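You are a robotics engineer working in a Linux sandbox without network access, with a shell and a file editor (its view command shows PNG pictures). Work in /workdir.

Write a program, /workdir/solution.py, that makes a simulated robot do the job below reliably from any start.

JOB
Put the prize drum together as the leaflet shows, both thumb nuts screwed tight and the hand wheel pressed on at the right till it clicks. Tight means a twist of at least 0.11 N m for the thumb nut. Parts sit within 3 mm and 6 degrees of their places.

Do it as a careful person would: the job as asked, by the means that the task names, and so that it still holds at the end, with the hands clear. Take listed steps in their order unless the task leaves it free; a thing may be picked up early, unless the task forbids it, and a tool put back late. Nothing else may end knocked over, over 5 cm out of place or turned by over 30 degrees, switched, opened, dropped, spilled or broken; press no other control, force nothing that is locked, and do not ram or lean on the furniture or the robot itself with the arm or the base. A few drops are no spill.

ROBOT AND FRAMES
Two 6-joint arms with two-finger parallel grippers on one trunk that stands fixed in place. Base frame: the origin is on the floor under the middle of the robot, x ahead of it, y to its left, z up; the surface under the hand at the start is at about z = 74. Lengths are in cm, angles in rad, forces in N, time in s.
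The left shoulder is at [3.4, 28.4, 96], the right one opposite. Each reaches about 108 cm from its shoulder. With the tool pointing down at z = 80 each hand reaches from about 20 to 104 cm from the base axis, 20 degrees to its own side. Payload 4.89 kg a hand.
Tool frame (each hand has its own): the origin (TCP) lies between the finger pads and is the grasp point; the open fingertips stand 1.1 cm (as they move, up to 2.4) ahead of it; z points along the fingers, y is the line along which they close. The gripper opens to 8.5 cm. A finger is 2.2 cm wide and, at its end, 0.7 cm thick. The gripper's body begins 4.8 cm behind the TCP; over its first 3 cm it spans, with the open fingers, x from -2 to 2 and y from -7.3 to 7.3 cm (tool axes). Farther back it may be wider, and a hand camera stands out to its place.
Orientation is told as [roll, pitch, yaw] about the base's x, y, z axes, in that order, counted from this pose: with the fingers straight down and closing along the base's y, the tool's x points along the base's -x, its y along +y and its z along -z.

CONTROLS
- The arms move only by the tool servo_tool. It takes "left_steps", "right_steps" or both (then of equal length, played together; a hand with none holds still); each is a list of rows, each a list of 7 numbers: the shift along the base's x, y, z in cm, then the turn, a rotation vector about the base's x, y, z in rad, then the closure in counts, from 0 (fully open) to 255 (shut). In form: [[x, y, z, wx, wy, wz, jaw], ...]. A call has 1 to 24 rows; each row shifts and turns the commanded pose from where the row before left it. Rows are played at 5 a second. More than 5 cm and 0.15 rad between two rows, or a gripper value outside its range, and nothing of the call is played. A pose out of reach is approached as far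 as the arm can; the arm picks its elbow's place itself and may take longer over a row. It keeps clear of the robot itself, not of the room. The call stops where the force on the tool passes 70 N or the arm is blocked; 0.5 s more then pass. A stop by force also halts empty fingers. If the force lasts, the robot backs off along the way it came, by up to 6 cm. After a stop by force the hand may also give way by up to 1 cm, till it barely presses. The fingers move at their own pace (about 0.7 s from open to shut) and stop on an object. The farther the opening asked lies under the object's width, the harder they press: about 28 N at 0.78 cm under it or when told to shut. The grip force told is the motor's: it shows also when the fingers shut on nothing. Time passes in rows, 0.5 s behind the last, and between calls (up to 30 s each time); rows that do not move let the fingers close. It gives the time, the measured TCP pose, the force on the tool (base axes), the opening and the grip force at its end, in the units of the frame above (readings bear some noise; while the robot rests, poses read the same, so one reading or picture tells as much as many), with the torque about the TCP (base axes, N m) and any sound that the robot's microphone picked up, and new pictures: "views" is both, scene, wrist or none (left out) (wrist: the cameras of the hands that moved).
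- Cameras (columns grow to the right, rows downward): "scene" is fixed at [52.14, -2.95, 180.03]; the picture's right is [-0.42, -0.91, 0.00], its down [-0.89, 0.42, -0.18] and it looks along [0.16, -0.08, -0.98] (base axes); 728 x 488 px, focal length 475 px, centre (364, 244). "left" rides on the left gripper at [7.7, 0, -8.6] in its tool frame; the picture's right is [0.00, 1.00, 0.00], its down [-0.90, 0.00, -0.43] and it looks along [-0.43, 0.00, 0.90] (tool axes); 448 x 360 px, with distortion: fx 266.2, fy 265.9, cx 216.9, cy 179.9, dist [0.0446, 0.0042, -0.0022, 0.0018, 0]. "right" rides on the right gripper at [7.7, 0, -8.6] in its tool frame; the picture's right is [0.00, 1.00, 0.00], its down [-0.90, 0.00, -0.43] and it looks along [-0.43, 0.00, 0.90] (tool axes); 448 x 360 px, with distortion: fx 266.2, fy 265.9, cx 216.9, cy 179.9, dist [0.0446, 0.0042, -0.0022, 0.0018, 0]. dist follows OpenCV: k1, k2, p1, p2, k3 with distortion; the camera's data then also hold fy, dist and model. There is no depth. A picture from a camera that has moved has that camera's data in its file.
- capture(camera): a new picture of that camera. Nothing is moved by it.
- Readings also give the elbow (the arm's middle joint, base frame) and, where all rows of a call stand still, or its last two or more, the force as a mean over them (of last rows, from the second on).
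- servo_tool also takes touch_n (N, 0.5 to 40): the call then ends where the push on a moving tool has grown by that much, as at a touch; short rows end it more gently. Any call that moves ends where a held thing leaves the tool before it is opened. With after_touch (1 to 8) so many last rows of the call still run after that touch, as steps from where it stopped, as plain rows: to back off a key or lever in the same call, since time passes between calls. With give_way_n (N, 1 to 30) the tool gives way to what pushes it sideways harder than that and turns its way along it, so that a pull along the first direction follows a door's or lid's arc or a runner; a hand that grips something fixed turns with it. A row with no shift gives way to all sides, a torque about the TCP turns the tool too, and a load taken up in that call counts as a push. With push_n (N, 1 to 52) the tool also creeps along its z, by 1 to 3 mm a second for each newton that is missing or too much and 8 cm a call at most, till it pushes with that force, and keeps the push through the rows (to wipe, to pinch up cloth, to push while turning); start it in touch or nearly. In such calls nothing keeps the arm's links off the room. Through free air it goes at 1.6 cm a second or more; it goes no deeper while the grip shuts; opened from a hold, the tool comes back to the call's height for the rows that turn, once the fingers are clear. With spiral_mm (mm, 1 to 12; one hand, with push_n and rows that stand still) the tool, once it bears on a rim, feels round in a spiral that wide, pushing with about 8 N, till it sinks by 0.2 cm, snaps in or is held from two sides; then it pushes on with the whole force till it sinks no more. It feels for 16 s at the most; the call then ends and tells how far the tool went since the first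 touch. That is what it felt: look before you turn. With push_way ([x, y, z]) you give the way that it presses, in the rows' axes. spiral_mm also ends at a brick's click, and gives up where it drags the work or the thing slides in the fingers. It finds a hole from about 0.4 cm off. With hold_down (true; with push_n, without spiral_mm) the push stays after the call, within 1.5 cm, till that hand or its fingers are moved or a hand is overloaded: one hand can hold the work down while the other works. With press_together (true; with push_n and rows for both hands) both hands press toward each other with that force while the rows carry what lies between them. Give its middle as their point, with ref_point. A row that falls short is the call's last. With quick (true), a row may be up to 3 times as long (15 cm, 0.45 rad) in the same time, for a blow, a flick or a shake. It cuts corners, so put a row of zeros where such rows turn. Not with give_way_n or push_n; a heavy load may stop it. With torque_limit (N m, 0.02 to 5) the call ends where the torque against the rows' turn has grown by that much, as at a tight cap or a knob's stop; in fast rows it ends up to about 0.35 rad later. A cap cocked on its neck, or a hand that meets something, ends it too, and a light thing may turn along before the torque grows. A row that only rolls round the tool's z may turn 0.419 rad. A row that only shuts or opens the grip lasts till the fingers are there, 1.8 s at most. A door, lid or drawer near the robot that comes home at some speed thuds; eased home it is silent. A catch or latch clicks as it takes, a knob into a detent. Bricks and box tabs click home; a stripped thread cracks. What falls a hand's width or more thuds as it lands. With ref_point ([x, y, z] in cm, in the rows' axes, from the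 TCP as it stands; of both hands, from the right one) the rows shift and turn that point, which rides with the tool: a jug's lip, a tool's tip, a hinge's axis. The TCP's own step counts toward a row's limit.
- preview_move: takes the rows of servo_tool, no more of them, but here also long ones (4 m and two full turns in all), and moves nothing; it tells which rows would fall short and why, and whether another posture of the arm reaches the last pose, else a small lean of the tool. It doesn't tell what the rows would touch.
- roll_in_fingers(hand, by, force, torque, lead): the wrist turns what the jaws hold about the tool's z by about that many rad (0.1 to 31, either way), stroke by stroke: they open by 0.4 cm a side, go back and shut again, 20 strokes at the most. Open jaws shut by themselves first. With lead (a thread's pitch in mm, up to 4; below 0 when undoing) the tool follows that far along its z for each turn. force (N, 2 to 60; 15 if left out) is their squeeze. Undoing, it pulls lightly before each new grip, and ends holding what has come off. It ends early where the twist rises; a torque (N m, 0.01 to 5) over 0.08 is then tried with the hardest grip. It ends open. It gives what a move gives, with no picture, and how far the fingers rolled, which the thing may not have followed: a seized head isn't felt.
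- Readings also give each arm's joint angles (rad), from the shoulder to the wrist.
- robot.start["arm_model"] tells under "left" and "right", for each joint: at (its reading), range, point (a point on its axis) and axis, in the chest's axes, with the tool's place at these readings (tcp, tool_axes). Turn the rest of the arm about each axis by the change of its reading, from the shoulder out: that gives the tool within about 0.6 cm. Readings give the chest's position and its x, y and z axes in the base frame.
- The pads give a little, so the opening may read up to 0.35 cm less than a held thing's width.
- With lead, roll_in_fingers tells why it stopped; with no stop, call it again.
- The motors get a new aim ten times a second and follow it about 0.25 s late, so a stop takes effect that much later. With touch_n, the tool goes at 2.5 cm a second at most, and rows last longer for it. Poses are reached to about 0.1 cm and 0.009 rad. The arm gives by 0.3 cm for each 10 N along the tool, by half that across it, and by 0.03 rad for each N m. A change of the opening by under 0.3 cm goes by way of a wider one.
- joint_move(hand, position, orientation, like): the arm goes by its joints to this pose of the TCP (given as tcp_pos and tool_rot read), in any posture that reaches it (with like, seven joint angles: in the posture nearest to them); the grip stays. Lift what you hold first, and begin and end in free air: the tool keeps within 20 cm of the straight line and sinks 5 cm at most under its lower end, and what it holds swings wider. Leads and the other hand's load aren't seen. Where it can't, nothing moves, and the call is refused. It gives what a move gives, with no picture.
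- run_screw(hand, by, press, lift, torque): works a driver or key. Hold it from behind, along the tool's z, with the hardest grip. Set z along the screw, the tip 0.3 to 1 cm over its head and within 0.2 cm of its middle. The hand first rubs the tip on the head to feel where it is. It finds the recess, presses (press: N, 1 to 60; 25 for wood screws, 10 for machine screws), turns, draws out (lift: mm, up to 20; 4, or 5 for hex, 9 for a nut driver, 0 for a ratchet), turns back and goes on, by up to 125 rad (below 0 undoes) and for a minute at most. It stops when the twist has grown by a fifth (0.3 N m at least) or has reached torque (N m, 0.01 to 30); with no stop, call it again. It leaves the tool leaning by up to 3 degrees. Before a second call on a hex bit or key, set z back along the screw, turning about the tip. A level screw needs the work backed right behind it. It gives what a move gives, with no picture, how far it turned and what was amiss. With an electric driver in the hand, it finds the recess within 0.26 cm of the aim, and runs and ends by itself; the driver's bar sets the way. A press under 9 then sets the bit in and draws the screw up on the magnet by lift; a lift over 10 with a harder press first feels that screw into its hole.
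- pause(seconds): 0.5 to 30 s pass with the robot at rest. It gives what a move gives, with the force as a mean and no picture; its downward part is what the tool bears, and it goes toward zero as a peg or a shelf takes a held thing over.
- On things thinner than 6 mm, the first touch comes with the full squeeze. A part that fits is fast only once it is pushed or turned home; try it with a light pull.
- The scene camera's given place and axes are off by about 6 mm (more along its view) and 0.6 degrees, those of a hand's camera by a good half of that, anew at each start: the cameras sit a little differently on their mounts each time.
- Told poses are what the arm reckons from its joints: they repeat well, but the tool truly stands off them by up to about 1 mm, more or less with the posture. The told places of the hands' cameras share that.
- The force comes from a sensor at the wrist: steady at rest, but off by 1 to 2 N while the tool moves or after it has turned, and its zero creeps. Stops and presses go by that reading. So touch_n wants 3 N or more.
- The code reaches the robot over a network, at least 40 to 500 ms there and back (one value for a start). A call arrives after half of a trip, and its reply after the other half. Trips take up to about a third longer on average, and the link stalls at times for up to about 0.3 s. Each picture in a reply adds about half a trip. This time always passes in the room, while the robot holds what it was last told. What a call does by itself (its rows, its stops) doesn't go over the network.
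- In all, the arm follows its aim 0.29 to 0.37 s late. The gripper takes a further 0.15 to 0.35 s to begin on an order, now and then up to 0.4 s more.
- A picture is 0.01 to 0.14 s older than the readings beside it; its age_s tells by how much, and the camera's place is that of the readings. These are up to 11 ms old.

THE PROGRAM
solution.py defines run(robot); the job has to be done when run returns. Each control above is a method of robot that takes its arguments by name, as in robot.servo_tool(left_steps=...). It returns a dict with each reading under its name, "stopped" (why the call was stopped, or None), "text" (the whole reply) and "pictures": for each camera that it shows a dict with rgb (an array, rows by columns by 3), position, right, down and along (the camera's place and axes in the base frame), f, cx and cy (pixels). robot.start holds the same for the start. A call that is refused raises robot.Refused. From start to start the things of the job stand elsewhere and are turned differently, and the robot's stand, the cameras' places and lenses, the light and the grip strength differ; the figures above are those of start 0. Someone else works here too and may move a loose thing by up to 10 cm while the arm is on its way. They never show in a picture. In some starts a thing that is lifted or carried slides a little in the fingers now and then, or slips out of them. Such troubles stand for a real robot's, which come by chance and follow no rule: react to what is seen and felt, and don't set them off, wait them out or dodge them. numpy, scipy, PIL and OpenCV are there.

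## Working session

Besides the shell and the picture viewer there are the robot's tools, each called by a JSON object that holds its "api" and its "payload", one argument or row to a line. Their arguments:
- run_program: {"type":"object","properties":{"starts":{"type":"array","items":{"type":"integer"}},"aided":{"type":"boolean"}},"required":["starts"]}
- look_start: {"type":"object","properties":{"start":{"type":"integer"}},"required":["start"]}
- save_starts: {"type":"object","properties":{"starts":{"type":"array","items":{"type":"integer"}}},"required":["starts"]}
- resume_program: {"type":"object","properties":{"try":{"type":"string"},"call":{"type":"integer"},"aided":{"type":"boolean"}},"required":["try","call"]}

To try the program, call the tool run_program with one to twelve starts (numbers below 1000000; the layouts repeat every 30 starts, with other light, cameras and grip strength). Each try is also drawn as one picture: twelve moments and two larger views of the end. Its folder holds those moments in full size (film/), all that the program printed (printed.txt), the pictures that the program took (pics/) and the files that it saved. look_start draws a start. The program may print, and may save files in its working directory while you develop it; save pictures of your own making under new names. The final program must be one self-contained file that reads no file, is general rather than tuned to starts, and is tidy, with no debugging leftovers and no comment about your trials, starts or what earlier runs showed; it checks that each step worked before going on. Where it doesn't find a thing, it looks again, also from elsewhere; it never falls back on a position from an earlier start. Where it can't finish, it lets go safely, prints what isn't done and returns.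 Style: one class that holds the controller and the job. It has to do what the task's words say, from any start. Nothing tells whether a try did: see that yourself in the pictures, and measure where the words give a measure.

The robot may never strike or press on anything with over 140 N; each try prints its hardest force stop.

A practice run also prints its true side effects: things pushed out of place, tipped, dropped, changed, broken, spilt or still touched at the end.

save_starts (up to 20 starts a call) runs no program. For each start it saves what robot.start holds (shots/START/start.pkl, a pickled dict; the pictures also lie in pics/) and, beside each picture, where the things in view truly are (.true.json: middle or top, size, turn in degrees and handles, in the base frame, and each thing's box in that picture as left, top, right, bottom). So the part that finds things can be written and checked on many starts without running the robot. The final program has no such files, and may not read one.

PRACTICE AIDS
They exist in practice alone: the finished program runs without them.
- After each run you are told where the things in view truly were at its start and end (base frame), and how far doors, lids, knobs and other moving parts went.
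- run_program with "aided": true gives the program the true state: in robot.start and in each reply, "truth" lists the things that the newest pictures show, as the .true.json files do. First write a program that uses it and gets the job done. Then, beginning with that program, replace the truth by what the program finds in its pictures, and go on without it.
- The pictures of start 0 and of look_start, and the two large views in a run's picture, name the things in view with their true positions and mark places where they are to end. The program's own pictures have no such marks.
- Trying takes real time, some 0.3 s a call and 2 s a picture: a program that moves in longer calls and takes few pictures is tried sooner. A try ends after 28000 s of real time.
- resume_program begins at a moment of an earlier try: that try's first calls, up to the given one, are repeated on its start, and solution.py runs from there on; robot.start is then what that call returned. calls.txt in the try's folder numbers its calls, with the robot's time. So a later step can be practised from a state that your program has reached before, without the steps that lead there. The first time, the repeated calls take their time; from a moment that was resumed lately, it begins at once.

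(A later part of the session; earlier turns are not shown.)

View /workdir/v/m.png

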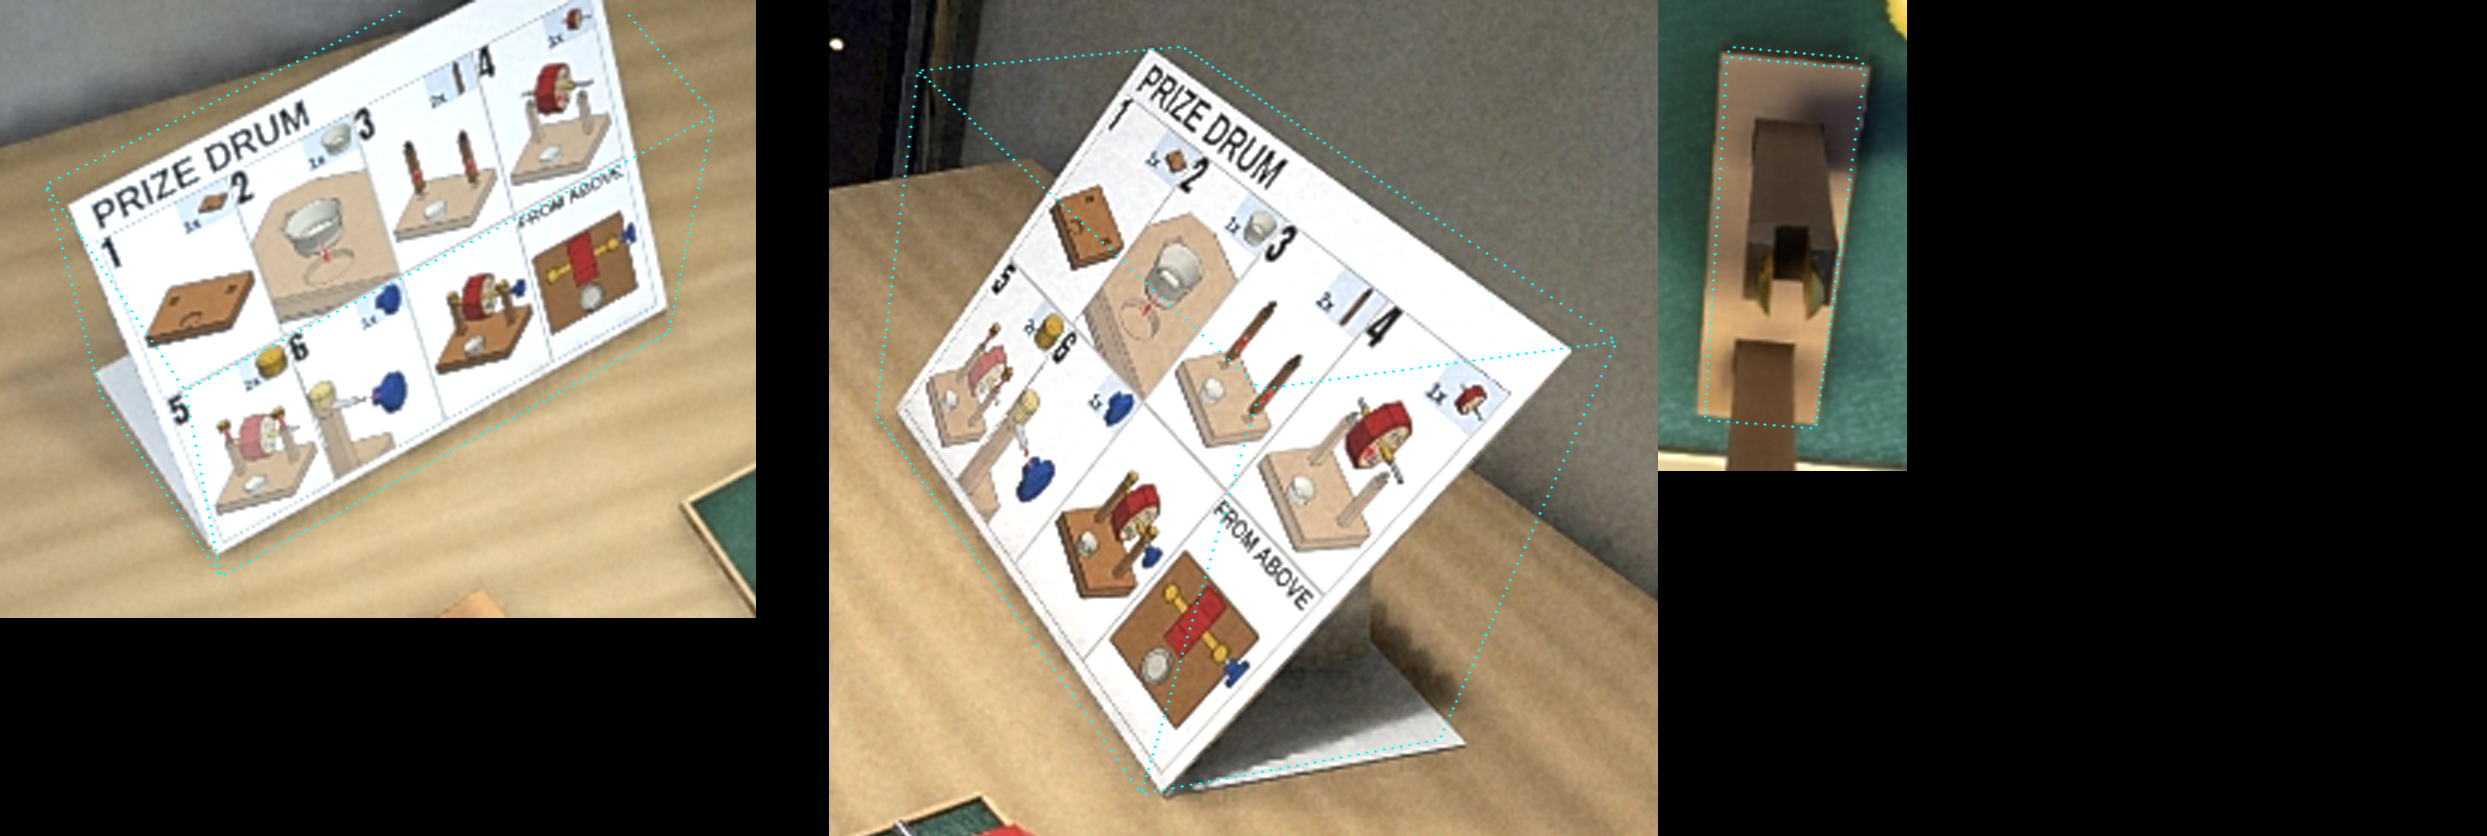

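{"api": "run_program", "payload": {
  "starts": [31,32,33,36,37,38,39,40,42,43,44,45],
  "aided": true
}}

```text
start 31: the program ran to its end; ended at 6 s after 3 calls; force stops 0; side effects: none; picture: runs/012_start31/film.png
truly, at the start (base frame, cm): drum base middle [73.4, -10.3, 75.4], turned -87.0 degrees; drum post middle [61.4, 19.6, 80.9], turned 0.0 degrees; drum post middle [70.4, 19.6, 80.9], turned 0.0 degrees; prize drum middle [68.1, -37.2, 79.6], turned 152.0 degrees; catch dish middle [70.2, 7.1, 75.1], turned 17.0 degrees; thumb nut middle [63.3, 31.3, 75.7], turned -136.0 degrees; thumb nut middle [60.5, 25.5, 75.7], turned 119.0 degrees; hand wheel middle [59.7, -30.7, 76.2], turned -141.0 degrees; drum post tray middle [63.9, 25.1, 75.2], turned -90.0 degrees; drum wheel tray middle [63.7, -36.1, 74.7], turned -96.0 degrees; prize drum leaflet middle [97.9, -5.7, 87.3], turned -99.0 degrees
truly, at the end (base frame, cm): drum base middle [73.4, -10.3, 75.4], turned -87.0 degrees; drum post middle [61.4, 19.6, 80.9], turned 0.0 degrees; drum post middle [70.4, 19.6, 80.9], turned 0.0 degrees; prize drum middle [68.1, -37.2, 79.6], turned 152.0 degrees; catch dish middle [70.2, 7.1, 75.1], turned 17.0 degrees; thumb nut middle [63.3, 31.3, 75.7], turned -136.0 degrees; thumb nut middle [60.5, 25.5, 75.7], turned 119.0 degrees; hand wheel middle [59.7, -30.7, 76.2], turned -141.0 degrees; drum wheel tray middle [63.7, -36.1, 74.7], turned -96.0 degrees

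start 32: the program ran to its end; ended at 5 s after 3 calls; force stops 0; side effects: none; picture: runs/012_start32/film.png
truly, at the start (base frame, cm): drum base middle [63.8, -16.8, 75.4], turned 93.0 degrees; drum post middle [64.7, 12.6, 80.9], turned 2.0 degrees; drum post middle [73.7, 12.9, 80.9], turned 2.0 degrees; prize drum middle [69.5, -47.4, 79.6], turned 139.0 degrees; catch dish middle [46.8, 1.0, 75.1], turned -11.0 degrees; thumb nut middle [73.4, 24.2, 75.7], turned -109.0 degrees; thumb nut middle [64.3, 28.0, 75.7], turned -72.0 degrees; hand wheel middle [50.9, -43.5, 75.4], turned 146.0 degrees; drum post tray middle [67.0, 18.2, 75.2], turned -88.0 degrees; drum wheel tray middle [65.3, -45.6, 74.7], turned -105.0 degrees; prize drum leaflet middle [98.9, -15.4, 87.3], turned -89.0 degrees
truly, at the end (base frame, cm): drum base middle [63.8, -16.8, 75.4], turned 93.0 degrees; drum post middle [64.7, 12.6, 80.9], turned 2.0 degrees; drum post middle [73.7, 12.9, 80.9], turned 2.0 degrees; prize drum middle [69.5, -47.4, 79.6], turned 139.0 degrees; catch dish middle [46.8, 1.0, 75.1], turned -11.0 degrees; thumb nut middle [73.4, 24.2, 75.7], turned -109.0 degrees; thumb nut middle [64.3, 28.0, 75.7], turned -72.0 degrees; hand wheel middle [50.9, -43.5, 75.4], turned 146.0 degrees

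start 33: the program ran to its end; ended at 5 s after 3 calls; force stops 0; side effects: none; picture: runs/012_start33/film.png
truly, at the start (base frame, cm): drum base middle [69.2, -16.1, 75.4], turned 101.0 degrees; drum post middle [62.5, 12.0, 80.9], turned 0.0 degrees; drum post middle [71.5, 12.0, 80.9], turned 0.0 degrees; prize drum middle [71.7, -44.3, 79.6], turned 163.0 degrees; catch dish middle [49.2, 0.1, 75.1], turned -139.0 degrees; thumb nut middle [81.1, 9.1, 74.9], turned 19.0 degrees; thumb nut middle [69.1, 7.0, 75.7], turned -130.0 degrees; hand wheel middle [51.4, -33.7, 75.4], turned 84.0 degrees; drum post tray middle [65.0, 17.5, 75.2], turned -90.0 degrees; drum wheel tray middle [67.2, -44.4, 74.7], turned -81.0 degrees
truly, at the end (base frame, cm): drum base middle [69.2, -16.1, 75.4], turned 101.0 degrees; drum post middle [62.5, 12.0, 80.9], turned 0.0 degrees; drum post middle [71.5, 12.0, 80.9], turned 0.0 degrees; prize drum middle [71.7, -44.3, 79.6], turned 163.0 degrees; catch dish middle [49.2, 0.1, 75.1], turned -139.0 degrees; thumb nut middle [81.1, 9.1, 74.9], turned 19.0 degrees; thumb nut middle [69.1, 7.0, 75.7], turned -130.0 degrees; hand wheel middle [51.4, -33.7, 75.4], turned 84.0 degrees

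start 36: the program ran to its end; ended at 6 s after 3 calls; force stops 0; side effects: none; picture: runs/012_start36/film.png
truly, at the start (base frame, cm): drum base middle [67.4, -10.9, 75.4], turned 142.0 degrees; drum post middle [61.9, 15.8, 80.9], turned -10.0 degrees; drum post middle [70.8, 14.2, 80.9], turned -10.0 degrees; prize drum middle [69.1, -44.4, 79.6], turned 153.0 degrees; catch dish middle [56.3, 22.5, 75.9], turned 37.0 degrees; thumb nut middle [76.4, 25.5, 75.7], turned -115.0 degrees; thumb nut middle [66.6, 27.7, 75.7], turned -124.0 degrees; hand wheel middle [61.5, -27.8, 75.4], turned 161.0 degrees; drum wheel tray middle [64.6, -43.7, 74.7], turned -90.0 degrees; drum post tray middle [65.4, 20.7, 75.2], turned -100.0 degrees
truly, at the end (base frame, cm): drum base middle [67.4, -10.9, 75.4], turned 142.0 degrees; drum post middle [61.9, 15.8, 80.9], turned -10.0 degrees; drum post middle [70.8, 14.2, 80.9], turned -10.0 degrees; prize drum middle [69.1, -44.4, 79.6], turned 153.0 degrees; catch dish middle [56.3, 22.5, 75.9], turned 37.0 degrees; thumb nut middle [76.4, 25.5, 75.7], turned -115.0 degrees; thumb nut middle [66.6, 27.7, 75.7], turned -124.0 degrees; hand wheel middle [61.5, -27.8, 75.4], turned 161.0 degrees; drum wheel tray middle [64.6, -43.7, 74.7], turned -90.0 degrees

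start 37: the program ran to its end; ended at 6 s after 3 calls; force stops 0; side effects: none; picture: runs/012_start37/film.png
truly, at the start (base frame, cm): drum base middle [61.7, -2.6, 75.4], turned -88.0 degrees; drum post middle [49.5, 19.2, 80.9], turned -4.0 degrees; drum post middle [58.5, 18.7, 80.9], turned -4.0 degrees; prize drum middle [60.3, -42.0, 79.6], turned 142.0 degrees; catch dish middle [41.7, 18.4, 75.9], turned -44.0 degrees; thumb nut middle [58.9, 29.3, 75.7], turned 71.0 degrees; thumb nut middle [50.9, 33.0, 75.7], turned 141.0 degrees; hand wheel middle [50.4, -20.4, 75.4], turned -9.0 degrees; drum post tray middle [52.3, 24.6, 75.2], turned -94.0 degrees; prize drum leaflet middle [89.1, -5.3, 87.3], turned -74.0 degrees
truly, at the end (base frame, cm): drum base middle [61.7, -2.6, 75.4], turned -88.0 degrees; drum post middle [49.5, 19.2, 80.9], turned -4.0 degrees; drum post middle [58.5, 18.7, 80.9], turned -4.0 degrees; prize drum middle [60.3, -42.0, 79.6], turned 142.0 degrees; catch dish middle [41.7, 18.4, 75.9], turned -44.0 degrees; thumb nut middle [58.9, 29.3, 75.7], turned 71.0 degrees; thumb nut middle [50.9, 33.0, 75.7], turned 141.0 degrees; hand wheel middle [50.4, -20.4, 75.4], turned -9.0 degrees; drum wheel tray middle [56.0, -40.4, 74.7], turned -102.0 degrees; drum post tray middle [52.3, 24.6, 75.2], turned -94.0 degrees

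start 38: the program ran to its end; ended at 6 s after 3 calls; force stops 0; side effects: none; picture: runs/012_start38/film.png
truly, at the start (base frame, cm): drum base middle [62.1, -7.4, 75.4], turned 164.0 degrees; drum post middle [64.0, 23.0, 80.9], turned -7.0 degrees; drum post middle [73.0, 22.0, 80.9], turned -7.0 degrees; prize drum middle [69.6, -33.8, 79.6], turned 154.0 degrees; catch dish middle [79.1, 1.4, 75.1], turned -62.0 degrees; thumb nut middle [70.5, 32.7, 75.7], turned 57.0 degrees; thumb nut middle [58.8, 39.0, 75.7], turned 145.0 degrees; hand wheel middle [47.8, -24.0, 75.4], turned 61.0 degrees; drum wheel tray middle [65.1, -33.2, 74.7], turned -90.0 degrees; drum post tray middle [67.1, 28.2, 75.2], turned -97.0 degrees; prize drum leaflet middle [98.0, -2.5, 87.3], turned -84.0 degrees
truly, at the end (base frame, cm): drum base middle [62.1, -7.4, 75.4], turned 164.0 degrees; drum post middle [64.0, 23.0, 80.9], turned -7.0 degrees; drum post middle [73.0, 22.0, 80.9], turned -7.0 degrees; prize drum middle [69.6, -33.8, 79.6], turned 154.0 degrees; catch dish middle [79.1, 1.4, 75.1], turned -62.0 degrees; thumb nut middle [70.5, 32.7, 75.7], turned 57.0 degrees; thumb nut middle [58.8, 39.0, 75.7], turned 145.0 degrees; hand wheel middle [47.8, -24.0, 75.4], turned 61.0 degrees

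start 39: the program ran to its end; ended at 5 s after 3 calls; force stops 0; side effects: none; picture: runs/012_start39/film.png
truly, at the start (base frame, cm): drum base middle [64.9, -11.3, 75.4], turned 158.0 degrees; drum post middle [65.3, 13.8, 80.9], turned 8.0 degrees; drum post middle [74.2, 15.0, 80.9], turned 8.0 degrees; prize drum middle [71.9, -47.5, 79.6], turned 153.0 degrees; catch dish middle [61.0, 24.5, 75.9], turned -6.0 degrees; thumb nut middle [76.8, 19.8, 75.7], turned 6.0 degrees; thumb nut middle [68.9, 3.6, 74.9], turned 173.0 degrees; hand wheel middle [54.5, -30.2, 75.6], turned -151.0 degrees; drum wheel tray middle [67.5, -46.4, 74.7], turned -97.0 degrees; drum post tray middle [67.0, 19.6, 75.2], turned -82.0 degrees; prize drum leaflet middle [95.8, -10.1, 87.3], turned -88.0 degrees
truly, at the end (base frame, cm): drum base middle [64.9, -11.3, 75.4], turned 158.0 degrees; drum post middle [65.3, 13.8, 80.9], turned 8.0 degrees; drum post middle [74.2, 15.0, 80.9], turned 8.0 degrees; prize drum middle [71.9, -47.5, 79.6], turned 153.0 degrees; catch dish middle [61.0, 24.5, 75.9], turned -6.0 degrees; thumb nut middle [76.8, 19.8, 75.7], turned 6.0 degrees; thumb nut middle [68.9, 3.6, 74.9], turned 173.0 degrees; hand wheel middle [54.5, -30.2, 75.6], turned -151.0 degrees

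start 40: the program ran to its end; ended at 5 s after 3 calls; force stops 0; side effects: none; picture: runs/012_start40/film.png
truly, at the start (base frame, cm): drum base middle [72.4, -17.6, 75.4], turned -15.0 degrees; drum post middle [66.0, 15.0, 80.9], turned -3.0 degrees; drum post middle [75.0, 14.5, 80.9], turned -3.0 degrees; prize drum middle [76.9, -44.7, 79.6], turned 151.0 degrees; catch dish middle [60.1, -2.2, 75.1], turned 83.0 degrees; thumb nut middle [78.0, 27.0, 75.7], turned 151.0 degrees; thumb nut middle [66.1, 27.2, 75.7], turned 104.0 degrees; hand wheel middle [63.3, -54.2, 76.2], turned 10.0 degrees; drum wheel tray middle [72.4, -45.2, 74.7], turned -76.0 degrees; drum post tray middle [68.8, 20.3, 75.2], turned -93.0 degrees; prize drum leaflet middle [102.9, -14.1, 87.3], turned -96.0 degrees
truly, at the end (base frame, cm): drum base middle [72.4, -17.6, 75.4], turned -15.0 degrees; drum post middle [66.0, 15.0, 80.9], turned -3.0 degrees; drum post middle [75.0, 14.5, 80.9], turned -3.0 degrees; prize drum middle [76.9, -44.7, 79.6], turned 151.0 degrees; catch dish middle [60.1, -2.2, 75.1], turned 83.0 degrees; thumb nut middle [78.0, 27.0, 75.7], turned 151.0 degrees; thumb nut middle [66.1, 27.2, 75.7], turned 104.0 degrees; hand wheel middle [63.3, -54.2, 76.2], turned 10.0 degrees

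start 42: the program ran to its end; ended at 5 s after 3 calls; force stops 0; side effects: none; picture: runs/012_start42/film.png
truly, at the start (base frame, cm): drum base middle [73.3, -13.0, 75.4], turned -73.0 degrees; drum post middle [71.6, 12.4, 80.9], turned 7.0 degrees; drum post middle [80.6, 13.5, 80.9], turned 7.0 degrees; prize drum middle [78.6, -43.2, 79.6], turned 143.0 degrees; catch dish middle [90.7, 8.4, 75.1], turned 25.0 degrees; thumb nut middle [102.8, 26.8, 74.9], turned -108.0 degrees; thumb nut middle [78.2, 19.2, 75.7], turned 168.0 degrees; hand wheel middle [65.6, -44.4, 76.2], turned 26.0 degrees; drum post tray middle [73.4, 18.2, 75.2], turned -83.0 degrees; drum wheel tray middle [74.1, -42.4, 74.7], turned -92.0 degrees
truly, at the end (base frame, cm): drum base middle [73.3, -13.0, 75.4], turned -73.0 degrees; drum post middle [71.6, 12.4, 80.9], turned 7.0 degrees; drum post middle [80.6, 13.5, 80.9], turned 7.0 degrees; prize drum middle [78.6, -43.2, 79.6], turned 143.0 degrees; catch dish middle [90.7, 8.4, 75.1], turned 25.0 degrees; thumb nut middle [102.8, 26.8, 74.9], turned -108.0 degrees; thumb nut middle [78.2, 19.2, 75.7], turned 168.0 degrees; hand wheel middle [65.6, -44.4, 76.2], turned 26.0 degrees

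start 43: the program ran to its end; ended at 5 s after 3 calls; force stops 0; side effects: none; picture: runs/012_start43/film.png
truly, at the start (base frame, cm): drum base middle [65.5, -12.7, 75.4], turned 102.0 degrees; drum post middle [64.7, 10.6, 80.9], turned -5.0 degrees; drum post middle [73.7, 9.7, 80.9], turned -5.0 degrees; prize drum middle [69.6, -46.4, 79.6], turned 156.0 degrees; catch dish middle [60.6, 25.2, 75.9], turned -157.0 degrees; thumb nut middle [77.0, 22.3, 75.7], turned 131.0 degrees; thumb nut middle [69.5, 24.8, 75.7], turned -77.0 degrees; hand wheel middle [51.1, -49.0, 75.4], turned -44.0 degrees; drum post tray middle [67.8, 15.8, 75.2], turned -95.0 degrees; drum wheel tray middle [65.1, -46.0, 74.7], turned -87.0 degrees
truly, at the end (base frame, cm): drum base middle [65.5, -12.7, 75.4], turned 102.0 degrees; drum post middle [64.7, 10.6, 80.9], turned -5.0 degrees; drum post middle [73.7, 9.7, 80.9], turned -5.0 degrees; prize drum middle [69.6, -46.4, 79.6], turned 156.0 degrees; catch dish middle [60.6, 25.2, 75.9], turned -157.0 degrees; thumb nut middle [77.0, 22.3, 75.7], turned 131.0 degrees; thumb nut middle [69.5, 24.8, 75.7], turned -77.0 degrees; hand wheel middle [51.1, -49.0, 75.4], turned -44.0 degrees

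start 44: the program ran to its end; ended at 5 s after 3 calls; force stops 0; side effects: none; picture: runs/012_start44/film.png
truly, at the start (base frame, cm): drum base middle [67.0, -11.0, 75.4], turned -82.0 degrees; drum post middle [65.9, 13.8, 80.9], turned -2.0 degrees; drum post middle [74.8, 13.4, 80.9], turned -2.0 degrees; prize drum middle [73.2, -44.9, 79.6], turned 156.0 degrees; catch dish middle [84.1, 18.9, 75.1], turned 11.0 degrees; thumb nut middle [74.0, 18.4, 75.7], turned 136.0 degrees; thumb nut middle [62.4, 29.9, 75.7], turned 17.0 degrees; hand wheel middle [78.9, -27.8, 75.4], turned -1.0 degrees; drum post tray middle [68.6, 19.2, 75.2], turned -92.0 degrees; drum wheel tray middle [68.6, -44.5, 74.7], turned -88.0 degrees
truly, at the end (base frame, cm): drum base middle [67.0, -11.0, 75.4], turned -82.0 degrees; drum post middle [65.9, 13.8, 80.9], turned -2.0 degrees; drum post middle [74.8, 13.4, 80.9], turned -2.0 degrees; prize drum middle [73.2, -44.9, 79.6], turned 156.0 degrees; catch dish middle [84.1, 18.9, 75.1], turned 11.0 degrees; thumb nut middle [74.0, 18.4, 75.7], turned 136.0 degrees; thumb nut middle [62.4, 29.9, 75.7], turned 17.0 degrees; hand wheel middle [78.9, -27.8, 75.4], turned -1.0 degrees

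start 45: the program ran to its end; ended at 5 s after 3 calls; force stops 0; side effects: none; picture: runs/012_start45/film.png
truly, at the start (base frame, cm): drum base middle [72.9, -11.8, 75.4], turned 67.0 degrees; drum post middle [61.1, 11.0, 80.9], turned 8.0 degrees; drum post middle [70.0, 12.2, 80.9], turned 8.0 degrees; prize drum middle [71.0, -46.7, 79.6], turned 147.0 degrees; catch dish middle [81.1, 25.5, 75.1], turned 22.0 degrees; thumb nut middle [69.1, 17.0, 75.7], turned -81.0 degrees; thumb nut middle [63.0, 16.1, 75.7], turned 108.0 degrees; hand wheel middle [59.7, -50.8, 76.2], turned -144.0 degrees; drum post tray middle [62.8, 16.8, 75.2], turned -82.0 degrees
truly, at the end (base frame, cm): drum base middle [72.9, -11.8, 75.4], turned 67.0 degrees; drum post middle [61.1, 11.0, 80.9], turned 8.0 degrees; drum post middle [70.0, 12.2, 80.9], turned 8.0 degrees; prize drum middle [71.0, -46.7, 79.6], turned 147.0 degrees; catch dish middle [81.1, 25.5, 75.1], turned 22.0 degrees; thumb nut middle [69.1, 17.0, 75.7], turned -81.0 degrees; thumb nut middle [63.0, 16.1, 75.7], turned 108.0 degrees; hand wheel middle [59.7, -50.8, 76.2], turned -144.0 degrees
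```

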